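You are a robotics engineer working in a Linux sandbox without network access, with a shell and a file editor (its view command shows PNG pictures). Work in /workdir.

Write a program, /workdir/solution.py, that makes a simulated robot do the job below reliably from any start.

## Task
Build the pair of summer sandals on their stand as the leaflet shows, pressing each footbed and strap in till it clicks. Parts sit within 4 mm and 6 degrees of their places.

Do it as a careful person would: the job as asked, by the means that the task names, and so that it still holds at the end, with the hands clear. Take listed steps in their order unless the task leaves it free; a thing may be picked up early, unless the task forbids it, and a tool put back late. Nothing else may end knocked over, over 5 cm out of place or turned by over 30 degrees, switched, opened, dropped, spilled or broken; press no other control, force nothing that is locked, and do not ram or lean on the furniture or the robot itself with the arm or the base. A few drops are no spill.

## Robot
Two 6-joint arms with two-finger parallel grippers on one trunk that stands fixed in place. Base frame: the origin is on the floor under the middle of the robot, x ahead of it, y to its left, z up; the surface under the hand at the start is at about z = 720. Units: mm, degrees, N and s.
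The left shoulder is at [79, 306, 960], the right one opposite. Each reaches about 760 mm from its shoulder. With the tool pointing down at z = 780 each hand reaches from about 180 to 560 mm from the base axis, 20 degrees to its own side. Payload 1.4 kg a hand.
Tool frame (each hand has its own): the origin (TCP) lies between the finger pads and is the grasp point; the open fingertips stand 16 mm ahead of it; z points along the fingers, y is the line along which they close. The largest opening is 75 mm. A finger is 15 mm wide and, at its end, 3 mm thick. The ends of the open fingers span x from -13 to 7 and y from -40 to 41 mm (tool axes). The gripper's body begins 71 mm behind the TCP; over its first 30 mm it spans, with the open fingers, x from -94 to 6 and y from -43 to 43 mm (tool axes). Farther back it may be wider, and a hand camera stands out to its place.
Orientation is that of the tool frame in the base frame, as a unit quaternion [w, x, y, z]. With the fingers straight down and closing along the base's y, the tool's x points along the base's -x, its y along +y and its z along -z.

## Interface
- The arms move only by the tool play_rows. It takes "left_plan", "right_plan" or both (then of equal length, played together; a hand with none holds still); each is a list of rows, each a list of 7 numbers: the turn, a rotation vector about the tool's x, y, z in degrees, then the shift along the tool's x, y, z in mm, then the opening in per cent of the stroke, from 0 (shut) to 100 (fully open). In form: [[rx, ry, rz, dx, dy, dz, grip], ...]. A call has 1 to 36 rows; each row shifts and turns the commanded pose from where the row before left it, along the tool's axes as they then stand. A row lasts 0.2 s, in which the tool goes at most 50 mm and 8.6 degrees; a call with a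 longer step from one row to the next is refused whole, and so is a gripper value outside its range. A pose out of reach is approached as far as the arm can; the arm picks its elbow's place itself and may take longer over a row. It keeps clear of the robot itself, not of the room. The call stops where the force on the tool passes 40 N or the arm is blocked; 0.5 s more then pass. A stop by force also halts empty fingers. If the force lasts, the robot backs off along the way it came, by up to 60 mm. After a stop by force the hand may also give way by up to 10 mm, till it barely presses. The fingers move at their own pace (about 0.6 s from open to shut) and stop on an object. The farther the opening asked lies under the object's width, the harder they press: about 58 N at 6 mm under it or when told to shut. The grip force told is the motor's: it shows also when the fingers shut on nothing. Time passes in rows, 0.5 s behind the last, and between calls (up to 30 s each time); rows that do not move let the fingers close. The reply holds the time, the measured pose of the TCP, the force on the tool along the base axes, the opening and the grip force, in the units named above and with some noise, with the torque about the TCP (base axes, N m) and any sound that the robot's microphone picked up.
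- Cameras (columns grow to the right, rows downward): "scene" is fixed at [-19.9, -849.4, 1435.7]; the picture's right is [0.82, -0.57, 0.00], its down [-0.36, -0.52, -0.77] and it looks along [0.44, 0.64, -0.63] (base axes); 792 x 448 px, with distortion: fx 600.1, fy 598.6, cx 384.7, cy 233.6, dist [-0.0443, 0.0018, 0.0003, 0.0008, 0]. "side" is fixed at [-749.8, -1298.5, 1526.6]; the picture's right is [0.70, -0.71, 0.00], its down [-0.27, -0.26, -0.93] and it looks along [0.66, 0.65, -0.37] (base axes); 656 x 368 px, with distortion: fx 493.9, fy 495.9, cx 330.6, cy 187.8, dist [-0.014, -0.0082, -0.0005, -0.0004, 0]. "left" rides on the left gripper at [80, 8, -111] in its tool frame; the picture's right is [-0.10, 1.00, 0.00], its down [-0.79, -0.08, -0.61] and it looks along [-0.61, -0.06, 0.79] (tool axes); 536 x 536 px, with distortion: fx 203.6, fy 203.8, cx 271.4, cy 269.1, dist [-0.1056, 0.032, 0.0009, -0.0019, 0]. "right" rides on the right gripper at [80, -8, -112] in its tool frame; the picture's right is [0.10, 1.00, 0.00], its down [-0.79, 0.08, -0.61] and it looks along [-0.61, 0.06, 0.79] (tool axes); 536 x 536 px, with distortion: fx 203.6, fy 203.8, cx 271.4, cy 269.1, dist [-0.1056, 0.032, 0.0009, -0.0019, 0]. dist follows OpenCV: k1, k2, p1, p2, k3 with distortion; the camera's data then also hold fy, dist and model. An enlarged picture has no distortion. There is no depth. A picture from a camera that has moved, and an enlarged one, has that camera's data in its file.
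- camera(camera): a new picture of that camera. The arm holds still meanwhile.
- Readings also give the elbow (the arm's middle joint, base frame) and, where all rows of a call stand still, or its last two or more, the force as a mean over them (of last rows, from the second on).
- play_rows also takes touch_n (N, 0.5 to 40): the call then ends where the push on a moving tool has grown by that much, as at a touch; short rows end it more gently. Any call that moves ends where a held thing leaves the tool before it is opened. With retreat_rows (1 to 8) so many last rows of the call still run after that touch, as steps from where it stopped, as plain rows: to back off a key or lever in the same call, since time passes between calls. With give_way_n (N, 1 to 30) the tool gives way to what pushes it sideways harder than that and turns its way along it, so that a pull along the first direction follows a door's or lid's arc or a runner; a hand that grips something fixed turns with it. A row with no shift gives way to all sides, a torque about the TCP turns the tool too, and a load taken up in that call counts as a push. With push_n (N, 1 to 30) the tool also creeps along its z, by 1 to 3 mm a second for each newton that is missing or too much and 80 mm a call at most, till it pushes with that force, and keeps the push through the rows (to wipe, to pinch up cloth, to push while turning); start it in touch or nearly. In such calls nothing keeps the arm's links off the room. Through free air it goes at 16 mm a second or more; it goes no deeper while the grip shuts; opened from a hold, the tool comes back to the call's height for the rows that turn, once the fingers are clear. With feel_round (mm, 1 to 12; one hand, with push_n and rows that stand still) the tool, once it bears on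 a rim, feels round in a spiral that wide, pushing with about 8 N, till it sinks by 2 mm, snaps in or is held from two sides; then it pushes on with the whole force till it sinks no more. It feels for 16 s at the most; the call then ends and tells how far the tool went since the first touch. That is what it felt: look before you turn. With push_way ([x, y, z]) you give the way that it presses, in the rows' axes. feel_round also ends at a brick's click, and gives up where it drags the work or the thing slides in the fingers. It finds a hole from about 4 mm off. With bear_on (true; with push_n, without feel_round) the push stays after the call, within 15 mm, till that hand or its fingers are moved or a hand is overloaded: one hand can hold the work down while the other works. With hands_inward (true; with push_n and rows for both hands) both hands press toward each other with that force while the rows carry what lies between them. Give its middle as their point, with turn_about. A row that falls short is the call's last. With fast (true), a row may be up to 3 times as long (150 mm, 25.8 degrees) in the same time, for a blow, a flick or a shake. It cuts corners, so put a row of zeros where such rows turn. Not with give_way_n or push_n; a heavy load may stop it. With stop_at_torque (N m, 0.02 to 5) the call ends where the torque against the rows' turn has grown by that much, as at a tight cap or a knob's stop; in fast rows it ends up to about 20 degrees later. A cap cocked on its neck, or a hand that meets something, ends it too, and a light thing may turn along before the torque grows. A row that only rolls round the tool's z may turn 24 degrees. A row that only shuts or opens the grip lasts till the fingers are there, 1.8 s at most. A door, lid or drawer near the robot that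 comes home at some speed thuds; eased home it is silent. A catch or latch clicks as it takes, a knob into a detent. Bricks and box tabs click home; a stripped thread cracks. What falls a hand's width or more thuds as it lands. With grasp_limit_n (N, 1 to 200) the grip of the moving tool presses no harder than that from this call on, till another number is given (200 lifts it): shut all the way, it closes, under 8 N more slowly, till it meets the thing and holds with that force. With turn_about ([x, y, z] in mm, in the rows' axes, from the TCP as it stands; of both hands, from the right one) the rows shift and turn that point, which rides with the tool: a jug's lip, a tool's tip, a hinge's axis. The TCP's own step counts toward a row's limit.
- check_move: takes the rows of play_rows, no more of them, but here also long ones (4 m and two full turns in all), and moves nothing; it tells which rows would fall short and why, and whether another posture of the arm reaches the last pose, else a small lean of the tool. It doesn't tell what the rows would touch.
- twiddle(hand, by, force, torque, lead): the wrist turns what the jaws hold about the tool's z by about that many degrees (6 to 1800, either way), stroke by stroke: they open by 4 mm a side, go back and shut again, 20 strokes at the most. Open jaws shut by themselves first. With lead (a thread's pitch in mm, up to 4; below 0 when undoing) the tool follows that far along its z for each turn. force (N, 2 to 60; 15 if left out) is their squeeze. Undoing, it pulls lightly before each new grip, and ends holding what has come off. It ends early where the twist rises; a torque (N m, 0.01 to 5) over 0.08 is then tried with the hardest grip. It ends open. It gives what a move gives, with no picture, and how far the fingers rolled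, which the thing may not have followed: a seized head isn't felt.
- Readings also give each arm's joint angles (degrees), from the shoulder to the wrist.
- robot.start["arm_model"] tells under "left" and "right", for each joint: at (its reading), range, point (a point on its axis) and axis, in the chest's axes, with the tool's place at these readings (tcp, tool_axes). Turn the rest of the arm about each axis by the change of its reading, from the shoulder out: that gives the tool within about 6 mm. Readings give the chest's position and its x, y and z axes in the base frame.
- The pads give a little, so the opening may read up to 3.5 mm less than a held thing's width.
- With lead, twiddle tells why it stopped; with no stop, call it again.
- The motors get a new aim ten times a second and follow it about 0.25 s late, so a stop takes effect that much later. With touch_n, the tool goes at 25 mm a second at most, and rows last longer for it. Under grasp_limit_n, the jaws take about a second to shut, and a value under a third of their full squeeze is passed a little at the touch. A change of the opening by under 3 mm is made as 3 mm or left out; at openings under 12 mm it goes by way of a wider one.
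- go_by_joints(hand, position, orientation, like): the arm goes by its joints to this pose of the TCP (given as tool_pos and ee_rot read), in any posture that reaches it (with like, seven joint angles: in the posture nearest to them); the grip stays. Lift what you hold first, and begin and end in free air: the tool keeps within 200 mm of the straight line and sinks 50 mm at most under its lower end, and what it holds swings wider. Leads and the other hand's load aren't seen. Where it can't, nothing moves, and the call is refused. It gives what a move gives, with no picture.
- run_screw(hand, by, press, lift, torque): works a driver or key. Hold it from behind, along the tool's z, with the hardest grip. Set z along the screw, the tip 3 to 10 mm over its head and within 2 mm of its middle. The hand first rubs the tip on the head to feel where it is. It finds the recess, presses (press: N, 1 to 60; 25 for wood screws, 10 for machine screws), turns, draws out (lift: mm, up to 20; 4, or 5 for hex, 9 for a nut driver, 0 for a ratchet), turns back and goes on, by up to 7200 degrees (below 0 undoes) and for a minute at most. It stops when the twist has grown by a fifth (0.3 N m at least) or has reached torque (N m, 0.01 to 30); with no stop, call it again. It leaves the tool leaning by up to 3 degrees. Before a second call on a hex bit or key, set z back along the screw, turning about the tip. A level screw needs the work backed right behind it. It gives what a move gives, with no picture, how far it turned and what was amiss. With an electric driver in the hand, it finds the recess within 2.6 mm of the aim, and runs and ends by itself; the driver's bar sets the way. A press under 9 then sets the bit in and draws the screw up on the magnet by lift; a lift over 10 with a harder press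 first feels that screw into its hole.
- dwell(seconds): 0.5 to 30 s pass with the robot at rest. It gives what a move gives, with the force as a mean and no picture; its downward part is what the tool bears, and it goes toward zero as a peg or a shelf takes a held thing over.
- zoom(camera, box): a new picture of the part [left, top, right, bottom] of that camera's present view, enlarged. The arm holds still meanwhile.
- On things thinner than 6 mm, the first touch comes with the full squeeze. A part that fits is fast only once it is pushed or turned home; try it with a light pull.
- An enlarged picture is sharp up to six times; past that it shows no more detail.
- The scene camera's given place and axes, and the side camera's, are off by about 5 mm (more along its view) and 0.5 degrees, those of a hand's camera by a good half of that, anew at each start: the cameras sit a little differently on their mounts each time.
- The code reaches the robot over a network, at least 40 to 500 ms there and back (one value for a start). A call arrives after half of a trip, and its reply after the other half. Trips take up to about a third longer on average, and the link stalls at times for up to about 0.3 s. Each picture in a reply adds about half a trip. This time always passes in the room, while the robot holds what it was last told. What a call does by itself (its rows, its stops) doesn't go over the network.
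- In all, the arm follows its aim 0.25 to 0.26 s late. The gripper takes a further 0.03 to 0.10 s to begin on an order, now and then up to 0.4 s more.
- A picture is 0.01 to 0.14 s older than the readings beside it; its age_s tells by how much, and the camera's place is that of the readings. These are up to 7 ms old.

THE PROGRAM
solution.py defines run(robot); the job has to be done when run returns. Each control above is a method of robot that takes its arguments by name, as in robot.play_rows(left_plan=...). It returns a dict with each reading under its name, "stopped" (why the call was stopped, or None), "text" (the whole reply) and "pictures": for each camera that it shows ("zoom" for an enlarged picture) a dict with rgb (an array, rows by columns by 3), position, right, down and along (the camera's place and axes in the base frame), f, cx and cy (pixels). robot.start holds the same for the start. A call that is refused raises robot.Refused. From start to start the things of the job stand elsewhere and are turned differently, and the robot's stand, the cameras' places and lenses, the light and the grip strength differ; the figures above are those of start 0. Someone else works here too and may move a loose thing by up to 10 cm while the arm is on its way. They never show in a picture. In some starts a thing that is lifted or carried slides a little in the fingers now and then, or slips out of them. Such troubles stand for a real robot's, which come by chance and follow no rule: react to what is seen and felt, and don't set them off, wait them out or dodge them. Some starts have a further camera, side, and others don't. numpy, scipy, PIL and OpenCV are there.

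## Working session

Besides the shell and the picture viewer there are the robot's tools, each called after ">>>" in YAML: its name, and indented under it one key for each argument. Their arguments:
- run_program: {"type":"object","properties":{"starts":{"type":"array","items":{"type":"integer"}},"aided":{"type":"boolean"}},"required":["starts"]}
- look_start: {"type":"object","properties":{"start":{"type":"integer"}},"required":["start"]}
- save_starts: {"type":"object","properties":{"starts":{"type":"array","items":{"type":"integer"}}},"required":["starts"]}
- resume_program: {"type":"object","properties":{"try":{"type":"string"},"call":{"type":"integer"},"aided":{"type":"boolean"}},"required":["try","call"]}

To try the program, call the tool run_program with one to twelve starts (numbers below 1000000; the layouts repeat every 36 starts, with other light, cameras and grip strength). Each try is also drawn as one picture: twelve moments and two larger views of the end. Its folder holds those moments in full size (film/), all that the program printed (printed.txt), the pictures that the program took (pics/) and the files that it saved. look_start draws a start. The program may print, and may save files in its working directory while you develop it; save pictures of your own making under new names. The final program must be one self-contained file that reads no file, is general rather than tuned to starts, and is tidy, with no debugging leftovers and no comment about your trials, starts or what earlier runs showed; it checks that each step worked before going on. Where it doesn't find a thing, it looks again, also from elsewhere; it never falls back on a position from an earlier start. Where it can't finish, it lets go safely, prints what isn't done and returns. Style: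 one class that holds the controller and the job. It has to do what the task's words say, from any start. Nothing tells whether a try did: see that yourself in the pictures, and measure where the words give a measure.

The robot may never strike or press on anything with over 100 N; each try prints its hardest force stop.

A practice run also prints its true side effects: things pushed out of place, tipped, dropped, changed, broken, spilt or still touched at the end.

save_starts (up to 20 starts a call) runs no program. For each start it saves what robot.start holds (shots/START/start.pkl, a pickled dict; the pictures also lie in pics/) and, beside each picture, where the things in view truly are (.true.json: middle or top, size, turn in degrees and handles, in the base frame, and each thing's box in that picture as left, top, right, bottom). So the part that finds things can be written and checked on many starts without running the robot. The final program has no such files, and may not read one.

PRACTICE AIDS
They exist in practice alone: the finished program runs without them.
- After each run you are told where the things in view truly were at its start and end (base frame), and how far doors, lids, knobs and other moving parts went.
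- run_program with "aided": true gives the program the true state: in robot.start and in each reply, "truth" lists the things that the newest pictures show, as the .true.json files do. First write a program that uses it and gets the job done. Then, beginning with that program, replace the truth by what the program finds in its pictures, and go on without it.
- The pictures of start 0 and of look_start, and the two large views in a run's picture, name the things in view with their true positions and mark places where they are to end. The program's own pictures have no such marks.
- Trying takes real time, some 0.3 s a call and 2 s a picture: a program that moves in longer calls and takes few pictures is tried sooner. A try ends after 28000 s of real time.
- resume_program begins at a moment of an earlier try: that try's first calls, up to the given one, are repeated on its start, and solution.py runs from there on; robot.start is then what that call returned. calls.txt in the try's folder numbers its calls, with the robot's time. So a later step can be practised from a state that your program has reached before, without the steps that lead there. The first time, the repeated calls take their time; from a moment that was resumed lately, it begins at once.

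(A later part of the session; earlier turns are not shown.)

```bash
cd /workdir; cat src/c_vision.py
```

```text
# ----------------------------------------------------------------------------- fitting shapes to pictures

COLOURS = np.array([(64, 92, 99), (152, 125, 95), (170, 138, 96), (104, 82, 64), (180, 152, 115), (150, 148, 140),
                    (195, 165, 118), (125, 98, 42), (255, 235, 150), (150, 38, 48), (180, 180, 177), (48, 62, 125),
                    (46, 46, 46), (120, 115, 110)])
# Brightness and two hues from logarithms of red, green and blue. Shade changes the first, so it counts little.
TONE_AXES = np.array([[0.13, 0.13, 0.13], [0.7, 0, -0.7], [-0.5, 1.0, -0.5]], np.float32)


def tones(rgb):
    return np.log(np.asarray(rgb, np.float32) + 14) @ TONE_AXES.T


PALETTE = tones(COLOURS)


def picture(data):
    """What is kept of a picture; pure black stands for parts that weren't seen."""
    unseen = cv2.morphologyEx((data["rgb"].max(2) == 0).astype(np.uint8), cv2.MORPH_OPEN, np.ones((9, 9)))
    return Record(tones=tones(data["rgb"]), f=data["f"], centre=np.array([data["cx"], data["cy"]]) - 0.5,
                  seen=np.pad(cv2.dilate(unseen, np.ones((7, 7)))[2:-2, 2:-2] == 0, 2), slopes={})


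def lens_matrix(data):
    return np.array([[data["f"], 0, data["cx"] - 0.5], [0, data.get("fy", data["f"]), data["cy"] - 0.5], [0, 0, 1]])


def pixels(pic, points):
    return points[..., :2] / np.maximum(points[..., 2:], 5) * pic.f + pic.centre


def lookup(image, uv):
    u = np.clip(uv[..., 0] + 0.5, 0, image.shape[1] - 1).astype(np.int32)
    v = np.clip(uv[..., 1] + 0.5, 0, image.shape[0] - 1).astype(np.int32)
    return image.reshape((-1,) + image.shape[2:]).take(v * image.shape[1] + u, axis=0)


def crossways(points, tangents):
    """The normals, in the picture, of edges given in the camera's frame."""
    along = unit(tangents[..., :2] - points[..., :2] / np.maximum(points[..., 2:], 5) * tangents[..., 2:])
    return np.stack([along[..., 1], -along[..., 0]], -1)


def visible_edges(pic, shape, Z, around):
    """The edges that a shape at Z shows among the things around it, with the change of tone to expect."""
    own = placed(shape, Z)
    scene = join([own, around])
    sight = np.cross(own.tangents, unit(own.points))
    index = np.nonzero(lookup(pic.seen, pixels(pic, own.points)) & (norm(sight, axis=1) > 0.3))[0]
    points, aside = own.points[index], 0.15 * unit(sight[index])
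    (depth_a, stuff_a, normal_a), (depth_b, stuff_b, normal_b) = (cast(scene, unit(points + s * aside)) for s in (1, -1))
    contrast = PALETTE[stuff_a] - PALETTE[stuff_b]
    signed = (norm(contrast, axis=1) > 0.17) & (stuff_a != OTHER) & (stuff_b != OTHER)
    drawn = signed | (stuff_a != stuff_b) | (np.abs(depth_a - depth_b) > 6) | ((normal_a * normal_b).sum(1) < 0.5)
    keep = drawn & (np.abs(np.minimum(depth_a, depth_b) - norm(points, axis=1)) < 1.5)
    contrast = np.where(signed[:, None], unit(contrast), (1, 0, 0))
    return Record(points=shape.points[index[keep]], tangents=shape.tangents[index[keep]], signed=signed[keep],
                  contrast=contrast[keep].astype(np.float32), weights=np.where(signed[keep], 1, 0.35))


def edge_scores(pic, edges, poses, blur):
    """For each pose, how much of the edges lies on changes of tone that run their way."""
    if blur not in pic.slopes:
        soft = cv2.GaussianBlur(pic.tones, (0, 0), blur)
        pic.slopes[blur] = np.stack([cv2.Sobel(soft, -1, 1, 0), cv2.Sobel(soft, -1, 0, 1)], -1) * (blur * 0.3)
    pick = slice(None, None, len(edges.points) // 200 + 1)
    points = apply(poses, edges.points[pick]).astype(np.float32)
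    normals = crossways(points, (edges.tangents[pick] @ np.swapaxes(poses[:, :3, :3], 1, 2)).astype(np.float32))
    uv = pixels(pic, points)
    slope = (lookup(pic.slopes[blur], uv) * edges.contrast[pick, :, None]).sum(2)
    across = slope[..., 0] * normals[..., 0] + slope[..., 1] * normals[..., 1]
    along = np.abs(slope[..., 0] * normals[..., 1] - slope[..., 1] * normals[..., 0])
    across = np.where(edges.signed[pick], across, np.abs(across))
    fits = np.maximum(across - along, 0) / (np.abs(across) + along + np.where(edges.signed[pick], 0.06, 0.03))
    return (fits * lookup(pic.seen, uv)) @ edges.weights[pick] / edges.weights[pick].sum()


def find_edges(pic, edges, Z, reach):
    """Where each edge point shows in the picture, up to about reach pixels off; its normal; how clear it is."""
    points = apply(Z, edges.points)
    uv, normals = pixels(pic, points), crossways(points, edges.tangents @ Z[:3, :3].T)
    offsets = np.arange(-2 * reach - 2, 2 * reach + 2.1, 0.5)
    soft, profiles = cv2.GaussianBlur(pic.tones, (0, 0), 0.8), 0
    for aside in (-3, -1.5, 0, 1.5, 3):
        grid = (uv + aside * normals[:, ::-1] * (1, -1))[:, None] + offsets[:, None] * normals[:, None]
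        profiles += cv2.remap(soft, grid.astype(np.float32), None, cv2.INTER_LINEAR, borderMode=cv2.BORDER_REPLICATE)
    slopes = np.gradient(np.einsum("nkc,nc->nk", profiles / 5, edges.contrast), 0.5, axis=1)
    slopes = np.where(edges.signed[:, None], slopes, np.abs(slopes))
    before, here, after = slopes[:, :-2], slopes[:, 1:-1], slopes[:, 2:]
    peaks = np.where((here >= before) & (here > after), np.maximum(here, 0), 0)
    best = np.arange(len(uv)), (peaks * np.exp(-0.5 * (offsets[1:-1] / reach) ** 2)).argmax(1)
    vertex = 0.25 * (before - after)[best] / np.minimum((before - 2 * here + after)[best], -1e-9)
    clear = np.clip((peaks[best] - 0.006) / np.where(edges.signed, 0.02, 0.012), 0, 1)
    return uv + (offsets[1:-1][best[1]] + np.clip(vertex, -0.25, 0.25))[:, None] * normals, normals, clear


def search(pic, edges, Z, covariance, rng):
    """The best fitting pose near Z, by sampling ever more finely round the best ones so far."""
    root = np.linalg.cholesky(covariance)
    draws = rng.normal(size=(1200, 6))
    draws[0] = 0
    shifts = pixels(pic, apply(Z @ step(draws[:60] @ root.T), edges.points[::5]))
    spread = np.sqrt(((shifts - shifts[0]) ** 2).sum(-1).mean())
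    for blur in (12, 8, 6, 4, 3, 2, 1.5):
        if blur <= max(spread * 0.6, 2):
            scores = edge_scores(pic, edges, Z @ step(draws @ root.T), blur) - 0.003 * (draws ** 2).sum(1)
            best = draws[np.argsort(-scores)[:16]]
            scatter = rng.normal(size=(320, 6)) * min(0.5, 1.3 * blur / spread)
            mixes = (best[rng.integers(16, size=320)] - best[rng.integers(16, size=320)]) * rng.random((320, 1)) ** 2
            draws = np.concatenate([best, np.repeat(best, 20, 0) + scatter * rng.random((320, 1)) + mixes])
    return Z @ step(best[0] @ root.T)


def fit(pic, shape, guess, covariance, around, rng):
    """Fits a shape's pose in the camera's frame. Gives the pose, what the picture tells of it, and a quality."""
    results = []
    while len(results) < 3 and not any(result.quality > 0.8 for result in results):
        results.append(fit_once(pic, shape, guess, covariance, around, rng))
    return max(results, key=lambda result: result.quality)


def fit_once(pic, shape, guess, covariance, around, rng):
    Z, prior = guess, inv(covariance)
    edges = visible_edges(pic, shape, Z, around)
    if edges.weights.sum() > 12:
        Z = search(pic, edges, Z, covariance, rng)
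    for reach in (4, 2.5, 1.5):
        edges = visible_edges(pic, shape, Z, around) if reach > 2 else edges
        if edges.weights.sum() <= 12:
            return Record(Z=guess, quality=0.0, count=0)
        found, normals, clear = find_edges(pic, edges, Z, reach)
        noise = np.hypot(0.5, 0.2 * pic.f / apply(Z, edges.points)[:, 2])
        share = min(1, 40 / edges.weights.sum())
        for _ in range(4):
            misses = ((pixels(pic, apply(Z @ step(1e-3 * np.eye(7, 6, -1)), edges.points)) - found) * normals).sum(-1)
            miss, slopes = misses[0] / noise, (misses[1:] - misses[0]) / 1e-3 / noise
            weights = share * edges.weights * clear / (1 + (miss * 2 / reach) ** 2) ** 2
            information, pull = (slopes * weights) @ slopes.T, -(slopes * weights) @ miss
            change = np.linalg.solve(information + prior, pull - prior @ numbers(inv(guess) @ Z))
            Z = Z @ step(change)
    quality = (edges.weights * clear * np.exp(-0.5 * (miss / 1.5) ** 2)).sum() / edges.weights.sum()
    return Record(Z=Z, information=information, pull=pull - information @ change, quality=quality,
                  count=edges.weights.sum())


# ----------------------------------------------------------------------------- finding things in views from above

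MAP_CORNER, MAP_SIZE = np.array([760, 720]), (630, 1440)
MAP_PLACES = MAP_CORNER - np.moveaxis(np.indices(MAP_SIZE), 0, 2)
WIDE = Record(f=400, centre=np.array([500, 600]), seen=np.pad(np.ones((800, 1000), bool), 1))
NOTHING = block(0, 0, [(-20, 1, 1), (-10, 1, 1)], OTHER)


def bump(near, spread):
    """A bell round a place, over the pixels of a view from above."""
    return np.exp(-0.5 * (((MAP_PLACES - near) / spread) ** 2).sum(2))


def disc(size):
    return cv2.getStructuringElement(cv2.MORPH_ELLIPSE, (size, size))


def covered(view, corners, border):
    """The pixels of a view that cells with these corners cover."""
    mask = np.zeros(MAP_SIZE, np.uint8)
    for outline in np.clip(pixels(view, apply(inv(view.camera), corners)), -5000, 5000):
        cv2.fillConvexPoly(mask, cv2.convexHull(outline.astype(np.int32)), 1)
    return cv2.dilate(mask, disc(border)) > 0


def likeness(view, material):
    """How well each pixel's colour suits a material."""
    spread = {RED: (0.3, 0.25, 0.25), BLUE: (0.3, 0.2, 0.1), WHITE: (0.25, 0.11, 0.06), FELT: (0.25, 0.13, 0.07)}
    misses = (view.tones - PALETTE[material]) / np.float32(spread.get(material, (0.25, 0.2, 0.08)))
    return np.exp(-0.5 * (misses ** 2).sum(2)) * view.seen


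def patches(view, material, gaps, least):
    """Where a view shows a material, with narrow gaps filled and narrow parts left out."""
    mask = cv2.medianBlur((likeness(view, material) > 0.25).astype(np.uint8), 5)
    return cv2.morphologyEx(cv2.morphologyEx(mask, cv2.MORPH_CLOSE, disc(gaps)), cv2.MORPH_OPEN, disc(least)) > 0


def felt_pose(votes):
    """The pose of the board whose felt takes in most of the votes in a view from above."""
    options = []
    for yaw in range(-12, 13):
        turn = cv2.getRotationMatrix2D((MAP_SIZE[1] / 2, MAP_SIZE[0] / 2), -yaw, 1)
        sums = cv2.blur(cv2.warpAffine(votes, turn, MAP_SIZE[::-1]), (870, 320), borderType=cv2.BORDER_CONSTANT)
        _, best, _, place = cv2.minMaxLoc(sums)
        options.append((best, yaw, MAP_CORNER - (cv2.invertAffineTransform(turn) @ (*place, 1))[::-1]))
    _, yaw, place = max(options)
    return at(*place, FELT_Z) @ turned(z=yaw - 90)


def edge_field(view, blur):
    """The strength and the doubled direction of the edges near each pixel, as complex numbers."""
    if ("field", blur) not in view.slopes:
        soft = cv2.GaussianBlur(view.tones * np.float32([1.6, 1, 1]), (0, 0), 0.8)
        slopes = (cv2.Sobel(soft, -1, 1, 0) + 1j * cv2.Sobel(soft, -1, 0, 1)) / 8 * view.seen[..., None]
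        doubled = (slopes ** 2).sum(2)
        parts = cv2.GaussianBlur(np.dstack([doubled.real, doubled.imag, np.abs(doubled)]).astype(np.float32), (0, 0), blur)
        view.slopes["field", blur] = (parts[..., 0] + 1j * parts[..., 1]) / (parts[..., 2] + 0.0006 / blur)
    return view.slopes["field", blur]


def distinct(poses, rating, count, gap):
    """The indices of the best rated poses that differ from each other by more than gap."""
    order = np.argsort(-rating)[:3000]
    marks = np.c_[poses[order, :2, 3], 40 * poses[order, :3, 2], 60 * np.abs(poses[order, :3, 0])]
    chosen, free = [], np.ones(len(order), bool)
    while free.any() and len(chosen) < count:
        chosen.append(free.argmax())
        free &= (norm(marks - marks[chosen[-1]], axis=1) > gap) | (poses[order, :2, 1] @ poses[order[chosen[-1]], :2, 1] < -0.5)
    return order[chosen]


def proposals(view, thing, attitudes, floors, region, rng, count=3):
    """Likely poses of a thing in a region of a view, found by laying its top edges on those in the picture."""
    colour = likeness(view, thing.material) * region
    colours = {blur: cv2.blur(cv2.dilate(colour, disc(2 * blur + 1)), (2 * blur + 1,) * 2) for blur in (3, 2, 1)}
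    odds = np.cumsum(np.abs(edge_field(view, 1)) ** 2 * colours[2] ** 3 + 1e-9, dtype=float)
    skin, found = thing.shape.centres[thing.shape.materials == thing.material], []

    def rate(poses, blur):
        Z = (inv(view.camera) @ poses).astype(np.float32)
        points = apply(Z, rim.points[some]).astype(np.float32)
        normals = crossways(points, (rim.tangents[some] @ np.swapaxes(Z[:, :3, :3], 1, 2)).astype(np.float32))
        agreement = (lookup(edge_field(view, blur), pixels(view, points)) * (normals[..., 0] - 1j * normals[..., 1]) ** 2).real
        return np.maximum(agreement.mean(1), 0) * lookup(colours[blur], pixels(view, apply(Z, skin))).mean(1)

    for attitude in attitudes if odds[-1] > 20 else ():
        rim = visible_edges(WIDE, thing.shape, at(z=420) @ turned(x=180) @ attitude, NOTHING)
        some, pick = np.linspace(0, len(rim.points) - 1, 48).astype(int), rng.integers(len(rim.points), size=15000)
        v, u = np.unravel_index(np.searchsorted(odds, rng.random(len(pick)) * odds[-1]), MAP_SIZE)
        points, tangents = apply(attitude, rim.points)[pick], (rim.tangents @ attitude[:3, :3].T)[pick]
        yaws = rng.choice((0, 180), len(u)) - np.degrees(
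            np.angle(edge_field(view, 2)[v, u]) / 2 + np.arctan2(tangents[:, 1], tangents[:, 0]))
        depths = view.camera[2, 3] - points[:, 2] - rng.choice(floors, len(u))
        rays = np.c_[(np.c_[u, v] - view.centre) / view.f, np.ones(len(u))] * depths[:, None]
        poses = at(*apply(view.camera, rays).T) @ turned(z=yaws) @ at(*-points.T) @ attitude
        for blur, size, kept in ((3, 1, 120), (3, 0.7, 60), (2, 0.5, 40), (2, 0.3, 25), (1, 0.2, 15), (1, 0, count)):
            rating = rate(poses, blur)
            best = distinct(poses, rating, kept, 14 + 20 * (1 - size))
            poses, rating = poses[best], rating[best]
            if size:
                jolts = rng.normal(size=(len(poses), 30, 6)) * size * thing.wobble
                jolts[:, 0] = 0
                centres = at(*poses[:, :3, 3].T)[:, None]
                poses = (centres @ step(jolts) @ inv(centres) @ poses[:, None]).reshape(-1, 4, 4)
        found += zip(rating, poses)
    found.sort(key=lambda entry: -entry[0])
    return [T for score, T in found[:8] if score > max(0.12, 0.6 * found[0][0])]


# The least quality of a fit where a thing is expected, and where it is searched for.
GOOD_FIT = {"fingers": 0.4, "board": 0.3, "stand": 0.45, "platform": 0.35, "footbed": 0.4, "strap": 0.4}
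SURE_FIT = {"stand": 0.6, "platform": 0.45, "footbed": 0.72, "strap": 0.4}
```

```bash
cd /workdir; cat src/d_control.py
```

```text
# ----------------------------------------------------------------------------- the controller and the job

STROKE = 75  # the widest opening
HOVER, CLEAR, SKIM = 50, 32, 30  # how far the hand stays off things before a grip, after it, and with a load
# What is unknown about an arm, and by how much: joint offsets, its base, the camera's mount, sag, and play.
OFFSETS, BASE, MOUNT, SAG, PLAY = slice(0, 6), slice(6, 12), slice(12, 18), slice(18, 22), slice(22, 28)
PLAY_SPREAD = np.array([0.08, 0.08, 0.08, 0.12, 0.12, 0.15])
ARM_SPREAD = np.r_[[1.8] * 6, 0.8, 1, 0.5, 3, 3, 3, 0.35, 0.35, 0.35, 3, 3, 5, 0.15, 0.15, 0.3, 0.4, PLAY_SPREAD]
LINK_MASSES = ((1.2, (0, 0, 130)), (0.9, (120, 0, 50)), (0.45, (20, 0, -55)), (0.4, (0, 0, -15)), (0.7, (-3, 0, -75)))
WORK_CENTRE = at(450, 0, 740)
PARKED = np.array([-40, 0, 95, 80, 90, 0.0])
# Ways round an obstacle: how much higher, what part nearer to the shoulder, how much farther ahead.
DETOURS = ((0, 0, 0), (40, 0, 0), (80, 0.1, 0), (80, 0, 40), (130, 0.15, 0), (130, 0.3, 0), (150, 0, 50),
           (200, 0.3, 0), (220, 0.5, 0), (260, 0.3, 60))
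JOINT_STIFFNESS = np.radians([80, 80, 80, 10, 10, 10])  # N m per degree
JUMP = np.array([5, 5, 5, 7, 7, 7])  # how far a thing may have been nudged, or have slid in the fingers
SLIDE = np.array([1.5, 3, 1.5, 2, 0.5, 2])  # how far a held part tends to give, in the tool's axes
BEARING = 4.5  # N: an upward force that friction alone doesn't explain
SHIFT = np.array([0, 0, 0.7, 1.5, 1.5, 0])  # how far a touch tends to push a platform
SEAT_PLAY = {"platform": (2.6, 4.5), "footbed": (3.5, 6), "strap": (5, 11.5)}  # beside and above a seat
ROOMY = 1.2  # the room that the fingers are to keep beside other things
MOVE_COST = 12


def body_room(hand, frames, opening):
    """How far the wrist, the camera and the gripper stay off the robot's beam and the arms' posts on it."""
    on_tool = [(85, 8 * SIDE[hand], -121, 22), (46, 6 * SIDE[hand], -124, 13), (-45, 0, -150, 37), (-55, 0, -93, 46)]
    on_tool += [(x, y, -86, 22) for x in (-78, -10) for y in (-27, 27)]
    groups, gaps = [(frames[3], [(0, 0, 0, 52)]), (frames[4], [(0, 0, 10, 34)]), (frames[6], on_tool)], []
    for side in (1, -1):
        finger = np.array([(-82, 12, -61, 22), (-40, 5, -54, 28), (-3, 14, -57, 19), (-2, 6, -31, 19), (-3, -4, 7, 19)])
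        groups.append((frames[6] @ at(y=side * opening / 2), finger * (1, side, 1, 1)))
    for T, balls in groups:
        balls = np.array(balls, float)
        x, y, z = np.moveaxis(apply(T, balls[:, :3]), -1, 0)
        for outside in ([x - 159, abs(y) - 426, abs(z - 825.5) - 28.5], [np.hypot(x - 60, abs(y) - 300) - 57, z - 1025]):
            gaps.append((norm(np.maximum(outside, 0), axis=0) - balls[:, 3]).min(-1))
    return np.min(gaps, 0)


def weight_torques(hand, frames):
    """The torques (N m) that the arm's own weight puts on its second to fifth joints."""
    frames = frames[1:6]
    axes = [T[..., :3, 1] for T in frames[:3]] + [SIDE[hand] * frames[3][..., :3, 0]]
    centres = [(T @ np.r_[centre, 1])[..., :3] for T, (_, centre) in zip(frames, LINK_MASSES)]
    return np.stack([sum((np.cross(centres[k] - frames[j][..., :3, 3], (0, 0, -0.00981 * LINK_MASSES[k][0])) * axis).sum(-1)
                         for k in range(j, 5)) for j, axis in enumerate(axes)], -1)


class SandalBuilder:
    """Keeps a running estimate of the arms' errors and of where all things are, and builds the sandals with it."""

    def __init__(self, robot):
        self.robot, self.rng, self.troubles = robot, np.random.default_rng(1), (RuntimeError, robot.Refused)
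        self.state, self.covariance = np.zeros(0), np.zeros((0, 0))
        self.arms = [self.new_arm(hand) for hand in SIDE]
        self.things, self.clutter, self.surveyed, self.clicks = [], [], None, 0
        self.board = self.new_thing("board", "board", board_shape())
        self.stand = self.new_thing("stand", "stand", stand_shape())
        self.steps = [[], []] + [[] for _ in STRAPS]
        for side, mirror in (("left", -1), ("right", 1)):
            platform = self.new_thing(f"{side} platform", "platform", platform_shape(mirror),
                                      sole_holds(mirror, 0, 7, (-42, -52)))
            footbed = self.new_thing(f"{side} footbed", "footbed", footbed_shape(mirror),
                                     sole_holds(mirror, FOOTBED_INSET, 4, (-28, -42)))
            seats = [(platform, self.stand, at(mirror * SANDAL_OFFSET, 0, STAND_TOP)), (footbed, platform, at(z=RECESS_FLOOR))]
            seats += [(self.new_thing(f"{colour} strap", "strap", strap_shape(strap), strap_holds(strap), strap), platform,
                       at(mirror * strap.x, strap.y, SOCKET_FLOOR + TANG)) for colour, strap in STRAPS.items()]
            for tasks, (part, parent, T) in zip(self.steps, seats):
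                tasks.append(Record(name=part.name, parent=parent, T=T, side=side, clicks=0, done=False))

    def new_arm(self, hand):
        lens = self.robot.start["pictures"][hand]
        arm = Record(hand=hand, lens=lens, slot=self.allot(ARM_SPREAD), q=None, grip=100.0, load=None, held=None, bumps=0)
        self.read(arm, self.robot.start)
        camera = at(*lens["position"])
        camera[:3, :3] = Rotation.from_matrix(np.c_[lens["right"], lens["down"], lens["along"]]).as_matrix()
        arm.mount, arm.command, arm.lead = inv(arm.reading) @ camera, arm.reading, np.eye(4)
        return arm

    def new_thing(self, name, kind, shape, holds=(), strap=None):
        self.things.append(Record(name=name, kind=kind, shape=shape, holds=holds, strap=strap, origin=None, holder=None,
                                  slot=self.allot(np.ones(6)), sure=False, near=WORK_CENTRE[:2, 3], seat=None, presses=0, sights=[]))
        thing = self.things[-1]
        thing.spare_holds = askew_pinches(strap) if strap else []
        thing.material = strap.material if strap else {"stand": WOOD, "platform": CORK, "footbed": TAN, "board": FELT}[kind]
        thing.attitudes = [resting(shape, turned(x=tilt)) for tilt in ((90, 0) if strap else (0,))]
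        thing.floors = (FELT_Z,) if kind == "stand" else (TABLE_Z + 2, FELT_Z, FELT_Z, FELT_Z + STAND_TOP)
        thing.wobble = np.array({"strap": (5, 5, 5, 3.5, 3.5, 1.5), "stand": (2, 2, 3, 4, 4, 8)}.get(kind, (1, 1, 3, 3.5, 3.5, 3)))
        return thing

    # ------------------------------------------------------------------------- the estimate

    def allot(self, spread):
        """Adds unknowns to the estimate and tells their place in it."""
        slot = slice(len(self.state), len(self.state) + len(spread))
        self.state, self.covariance = np.pad(self.state, (0, len(spread))), np.pad(self.covariance, (0, len(spread)))
        self.covariance[slot, slot] = np.diag(np.square(spread))
        return slot

    def assume(self, thing, T, spread, holder=None):
        """Starts a thing's estimate afresh at T, in the room, a hand or another thing, with a spread along its axes."""
        thing.origin, thing.holder = T, holder
        self.state[thing.slot] = self.covariance[thing.slot] = self.covariance[:, thing.slot] = 0
        self.doubt(thing, spread)

    def forget(self, thing):
        thing.near = self.where(thing)[:2, 3]
        thing.origin, thing.holder, thing.sure = None, None, False

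    def distrust(self, arm):
        """Marks the movable things round a hand for a new look."""
        for thing in self.things:
            if self.known(thing) and thing.holds and thing is not arm.load and (thing.seat is None or thing.kind == "platform"):
                thing.sure &= clearance(placed(thing.shape, self.where(thing)), self.tool(arm)[:3, 3], 0, 150) >= 150

    def doubt(self, thing, spread):
        axes = np.kron(np.eye(2), thing.origin[:3, :3])
        self.covariance[thing.slot, thing.slot] += axes.T @ np.diag(np.square(spread)) @ axes

    def tool(self, arm, state=None):
        """Where the tool truly is."""
        errors = (self.state if state is None else state)[..., arm.slot]
        q = arm.q + errors[..., OFFSETS] + errors[..., PLAY]
        q[..., 1:5] += errors[..., SAG] * weight_torques(arm.hand, links(arm.hand, arm.q))
        return WORK_CENTRE @ step(errors[..., BASE]) @ inv(WORK_CENTRE) @ links(arm.hand, q)[-1]

    def camera(self, arm, state=None):
        errors = (self.state if state is None else state)[..., arm.slot]
        return self.tool(arm, state) @ arm.mount @ step(errors[..., MOUNT])

    def where(self, thing, state=None):
        T = thing.origin @ step((self.state if state is None else state)[..., thing.slot])
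        if thing.holder is None:
            return T
        return (self.tool if hasattr(thing.holder, "hand") else self.where)(thing.holder, state) @ T

    def known(self, thing):
        return thing.origin is not None and (not hasattr(thing.holder, "shape") or self.known(thing.holder))

    def assembly(self, thing):
        """A thing's shape with all that rides on it."""
        riders = [other for other in self.things if other.holder is thing]
        return join([thing.shape] + [placed(self.assembly(rider), rider.origin @ step(self.state[rider.slot]))
                                     for rider in riders])

    def bunch(self, thing):
        """A list of a thing, if there is one, and all that rides on it."""
        if thing is None:
            return []
        return [thing] + [member for rider in self.things if rider.holder is thing for member in self.bunch(rider)]

    def solve(self, arm, T, opening=None):
        """The joint readings at which the tool truly is at T, and the room left to the arm's limits."""
        errors = self.state[arm.slot]
        q, room = joints(arm.hand, WORK_CENTRE @ inv(step(errors[BASE])) @ inv(WORK_CENTRE) @ T)
        q -= errors[OFFSETS] + errors[PLAY]
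        frames = links(arm.hand, q)
        q[..., 1:5] -= errors[SAG] * weight_torques(arm.hand, frames)
        body = body_room(arm.hand, frames, arm.opening if opening is None else opening)
        return q, np.min([room, (q - JOINT_LOW).min(-1), (JOINT_HIGH - q).min(-1), body / 1.5], 0)

    def linearise(self, predict, state):
        """A predicted pose, and how it changes with each unknown."""
        poses = predict(state + 1e-3 * np.eye(len(state) + 1, len(state), -1))
        return poses[0], numbers(inv(poses[0]) @ poses[1:]).T / 1e-3

    def spread_of(self, predict):
        slopes = self.linearise(predict, self.state)[1]
        return slopes @ self.covariance @ slopes.T

    def absorb(self, predict, result):
        """Takes a fitted pose into the estimate: an iterated Kalman step."""
        state = self.state
        for _ in range(3):
            Z, slopes = self.linearise(predict, state)
            spread = slopes @ self.covariance @ slopes.T
            spread += np.diag(np.r_[[0.08] * 3, [0.15] * 3] ** 2 + 0.002 * np.diag(spread))
            gain = self.covariance @ slopes.T @ inv(np.eye(6) + result.information @ spread)
            miss = numbers(inv(Z) @ result.Z) + slopes @ (state - self.state)
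            state = self.state + gain @ (result.information @ miss + result.pull)
        covariance = self.covariance - gain @ result.information @ slopes @ self.covariance
        self.state, self.covariance = state, (covariance + covariance.T) / 2

    def limbs(self, arm):
        """The shape of an arm as it stands."""
        centres, radii = limb_balls(arm.hand, joints(arm.hand, self.tool(arm))[0], arm.mount[:3, 3])
        return join([placed(gripper_shape(arm.opening), self.tool(arm))]
                    + [block(x, y, [(z - r, r, r), (z + r, r, r)], GREY) for (x, y, z), r in zip(centres, 0.85 * radii)])

    def scene(self, without=(), arms=(), keep_out=False):
        """The table, the known things and these arms as one shape; with keep_out, also where no hand may go."""
        shapes = [block(450, 0, [(TABLE_Z - 40, 420, 1000), (TABLE_Z, 420, 1000)], TABLE)] + self.clutter
        shapes += [placed(thing.shape, self.where(thing)) for thing in self.things
                   if self.known(thing) and not any(thing is other for other in without)]
        shapes += [self.limbs(arm) for arm in arms]
        if keep_out and self.board.origin is None:
            shapes.append(block(750, 0, [(TABLE_Z, 220, 500), (TABLE_Z + 280, 140, 500)], OTHER))
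        elif keep_out:
            leaflet = loft([[(x, y + lean, z) for x, y in ((-300, 185), (300, 185), (300, 400), (-300, 400))]
                            for z, lean in ((-9, 0), (270, 140))], OTHER)
            shapes.append(placed(leaflet, self.where(self.board)))
        return join(shapes)

    def other(self, arm):
        return self.arms[arm is self.arms[0]]

    # ------------------------------------------------------------------------- moving

    def heard(self, reply):
        self.clicks += "snap" in str(reply.get("heard"))
        return reply

    def read(self, arm, reply):
        w, x, y, z = reply[f"{arm.hand}_ee_rot"]
        arm.reading = pose(Rotation.from_quat([x, y, z, w]).as_rotvec(degrees=True), reply[f"{arm.hand}_tool_pos"])
        arm.opening, before, arm.q = reply[f"{arm.hand}_opening"], arm.q, joints(arm.hand, arm.reading)[0]
        arm.force = np.array(reply[f"{arm.hand}_ft_force"])
        if before is not None:
            kept = np.exp(-norm(arm.q - before) / 40)
            play = np.arange(len(self.state))[arm.slot][PLAY]
            self.state[play] *= kept
            self.covariance[play] *= kept
            self.covariance[:, play] *= kept
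            self.covariance[play, play] += (1 - kept ** 2) * PLAY_SPREAD ** 2

    def play(self, arm, poses, **options):
        """Leads the command through these poses, in the frame of the readings. Tells why it stopped, if it did."""
        path = [arm.command]
        for T in poses:
            angle, distance = apart(path[-1], T)
            count = int(max(angle / 8, distance / 45)) + 1
            path += list(between(path[-1], T, np.arange(1, count + 1) / count))
        path = np.array(path)
        rows = np.c_[numbers(inv(path[:-1]) @ path[1:]), np.full(len(path) - 1, arm.grip)]
        for first in range(0, len(rows), 36):
            reply = self.robot.play_rows(**{f"{arm.hand}_plan": rows[first:first + 36].tolist()}, **options)
            self.read(arm, self.heard(reply))
            arm.command, short = path[min(first + 36, len(rows))], "out of reach" in reply["text"]
            if reply["stopped"]:
                line = np.concatenate([between(A, B, np.linspace(0, 1, 60)) for A, B in zip(path, path[1:])])
                angles, distances = apart(line, arm.reading @ arm.lead)
                arm.command = line[np.argmin(distances + angles)]
            if arm.load is not None and arm.opening < 0.5 * arm.held.width:
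                part, arm.load = arm.load, None
                self.forget(part)
                self.distrust(arm)
                raise RuntimeError(f"the {part.name} slipped out of the fingers")
            if short and apart(arm.command, arm.reading @ arm.lead)[1] > 7:
                arm.command = arm.reading @ arm.lead
                raise RuntimeError(f"the {arm.hand} arm fell short")
            if reply["stopped"]:
                return reply["stopped"]
        return None

    def aim(self, arm, T):
        """The reading at which the tool truly is at T."""
        q, room = self.solve(arm, T)
        if np.min(room) < 0:
            raise RuntimeError(f"a pose is out of the {arm.hand} arm's reach")
        return links(arm.hand, q)[-1]

    def slide(self, arm, T, pace=8, **options):
        """Goes straight to T, by pace mm a row."""
        start, end = arm.command @ inv(arm.lead), self.aim(arm, T)
        angle, distance = apart(start, end)
        count = int(max(distance, 3 * angle) / pace) + 1
        return self.play(arm, between(start, end, np.arange(1, count + 1) / count) @ arm.lead, **options)

    def withdraw(self, arm, shift, pace=8):
        """Moves the tool by shift, and toward its shoulder as far as its reach requires."""
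        T = at(*shift) @ self.tool(arm)
        inward = unit(np.r_[(60, 300 * SIDE[arm.hand]) - T[:2, 3], 0])
        goals = at(*np.outer(inward, np.linspace(0, 1.5, 16) * norm(shift))) @ T
        room = self.solve(arm, goals)[1]
        goal = goals[np.argmax(np.minimum(room, 3))]
        self.slide(arm, goal, pace)
        self.settle(arm, goal, 5)

    def settle(self, arm, T, tolerance=1.1, tries=4):
        """Works off what the joints' friction leaves between the tool and T, unless it bears on something."""
        for attempt in range(tries + 1):
            miss = numbers(inv(arm.reading) @ self.aim(arm, T))
            if arm.force[2] > BEARING:
                return
            if norm(miss) < tolerance or attempt == tries:
                break
            if norm(miss) > 25 or self.play(arm, [arm.command @ step(0.7 * miss)]):
                raise RuntimeError(f"the {arm.hand} arm is held up")
        arm.lead = inv(arm.reading) @ arm.command

    def relax(self, arm):
        """Stops leaning on whatever the hand touches."""
        if apart(arm.command, arm.reading @ arm.lead)[1] > 2:
            self.play(arm, [arm.reading @ arm.lead])

    def set_opening(self, arm, opening):
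        arm.grip = float(np.clip(100 * opening / STROKE, 0, 100))
        self.play(arm, [arm.command])

    def room_for(self, arm, T, opening, scene, load=None, enough=12.0):
        """How far the arm, and a load given in the tool's frame, stay off a scene at a tool pose."""
        points, radii = gripper_balls(round(opening))
        if load is not None:
            points, radii = np.concatenate([points, load]), np.r_[radii, np.zeros(len(load))]
        limbs, sizes = limb_balls(arm.hand, joints(arm.hand, T)[0], arm.mount[:3, 3])
        return min(clearance(scene, limbs, sizes, enough), clearance(scene, apply(T, points), radii, enough))

    def route(self, arm, T):
        """Joint readings that lead to T round whatever is in the way; None if there is no free way."""
        start, load = self.tool(arm), None
        if arm.load is not None:
            load = apply(inv(start) @ self.where(arm.load), self.assembly(arm.load).points[::3])
        scene = self.scene(self.bunch(arm.load), [self.other(arm)], keep_out=True)

        def room(tool, enough=16):
            return self.room_for(arm, tool, arm.opening, scene, load, enough)
        ends, end_rooms = joints(arm.hand, np.array([start, T]))[0], np.array([room(start), room(T)])
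        shoulder = np.array([60, 300 * SIDE[arm.hand]])
        for rise, inward, ahead in DETOURS[min(2 * arm.bumps, 4):]:
            raised = np.array([start, T])
            raised[:, :2, 3] += inward * (shoulder - raised[:, :2, 3]) + (ahead, 0)
            raised[:, 2, 3] = np.maximum(raised[:, 2, 3], raised[:, 2, 3].min() + rise)
            corners = np.array([ends[0], *np.clip(joints(arm.hand, raised)[0], JOINT_LOW + 6, JOINT_HIGH - 6), ends[1]])
            lengths = np.r_[0, np.cumsum(norm(np.diff(corners, axis=0) * (1.5, 1.5, 1, 0.8, 0.8, 0.6), axis=1) + 1e-6)]
            gone = lengths[-1] * (1 - np.cos(np.linspace(0, np.pi, int(lengths[-1] / 3.5) + 4))) / 2
            route = np.stack([np.interp(gone, lengths, column) for column in corners.T], 1)
            errors = np.linspace(arm.q - ends[0], self.solve(arm, T)[0] - ends[1], len(route))
            needs = np.minimum((end_rooms - 2.5 + 0.5 * np.c_[gone, lengths[-1] - gone]).min(1), 14)
            body, tools = body_room(arm.hand, links(arm.hand, route + errors), arm.opening), links(arm.hand, route)[-1]
            if body.min() > min(body[0] - 1, body[-1] - 1, 8) and all(room(tool) >= need for tool, need in zip(tools, needs)):
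                if load is not None and not arm.bumps:
                    route = joints(arm.hand, self.lowered(arm, tools, room))[0]
                return (route + errors)[1:]
        return None

    def lowered(self, arm, tools, room):
        """A way brought as low as is safe, so that a load that slips out doesn't fall far."""
        sinks = np.zeros(len(tools))
        for k in range(1, len(tools) - 1):
            lower = at(z=-10.0 * np.arange(1, 25)) @ tools[k]
            for T, reach in zip(lower, self.solve(arm, lower)[1]):
                if reach < 7 or room(T, SKIM) < SKIM:
                    break
                sinks[k] += 10
        rows_apart = np.abs(np.subtract.outer(np.arange(len(tools)), np.arange(len(tools))))
        return at(z=-(sinks + 10 * np.maximum(rows_apart - 1, 0)).min(1)) @ tools

    def travel(self, arm, T, opening=None):
        """Goes by the joints to T. The fingers narrow to an opening before, or widen to it afterwards."""
        if opening is not None and opening < arm.opening - 3:
            self.set_opening(arm, opening)
        readings = self.route(arm, T)
        if readings is None:
            raise RuntimeError(f"no free way for the {arm.hand} arm")
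        arm.command, arm.lead = arm.reading, np.eye(4)
        stopped = self.play(arm, links(arm.hand, readings)[-1])
        if stopped or apart(self.tool(arm), T)[1] > 25:
            arm.bumps += 1
            self.distrust(arm)
            raise RuntimeError(f"the {arm.hand} arm was held up on its way")
        arm.bumps = 0
        if opening is not None and opening > arm.opening + 3:
            self.set_opening(arm, opening)

    def park(self, arm):
        if arm.load is None and np.abs(arm.q - PARKED).max() > 10:
            self.travel(arm, links(arm.hand, PARKED)[-1], STROKE)
```

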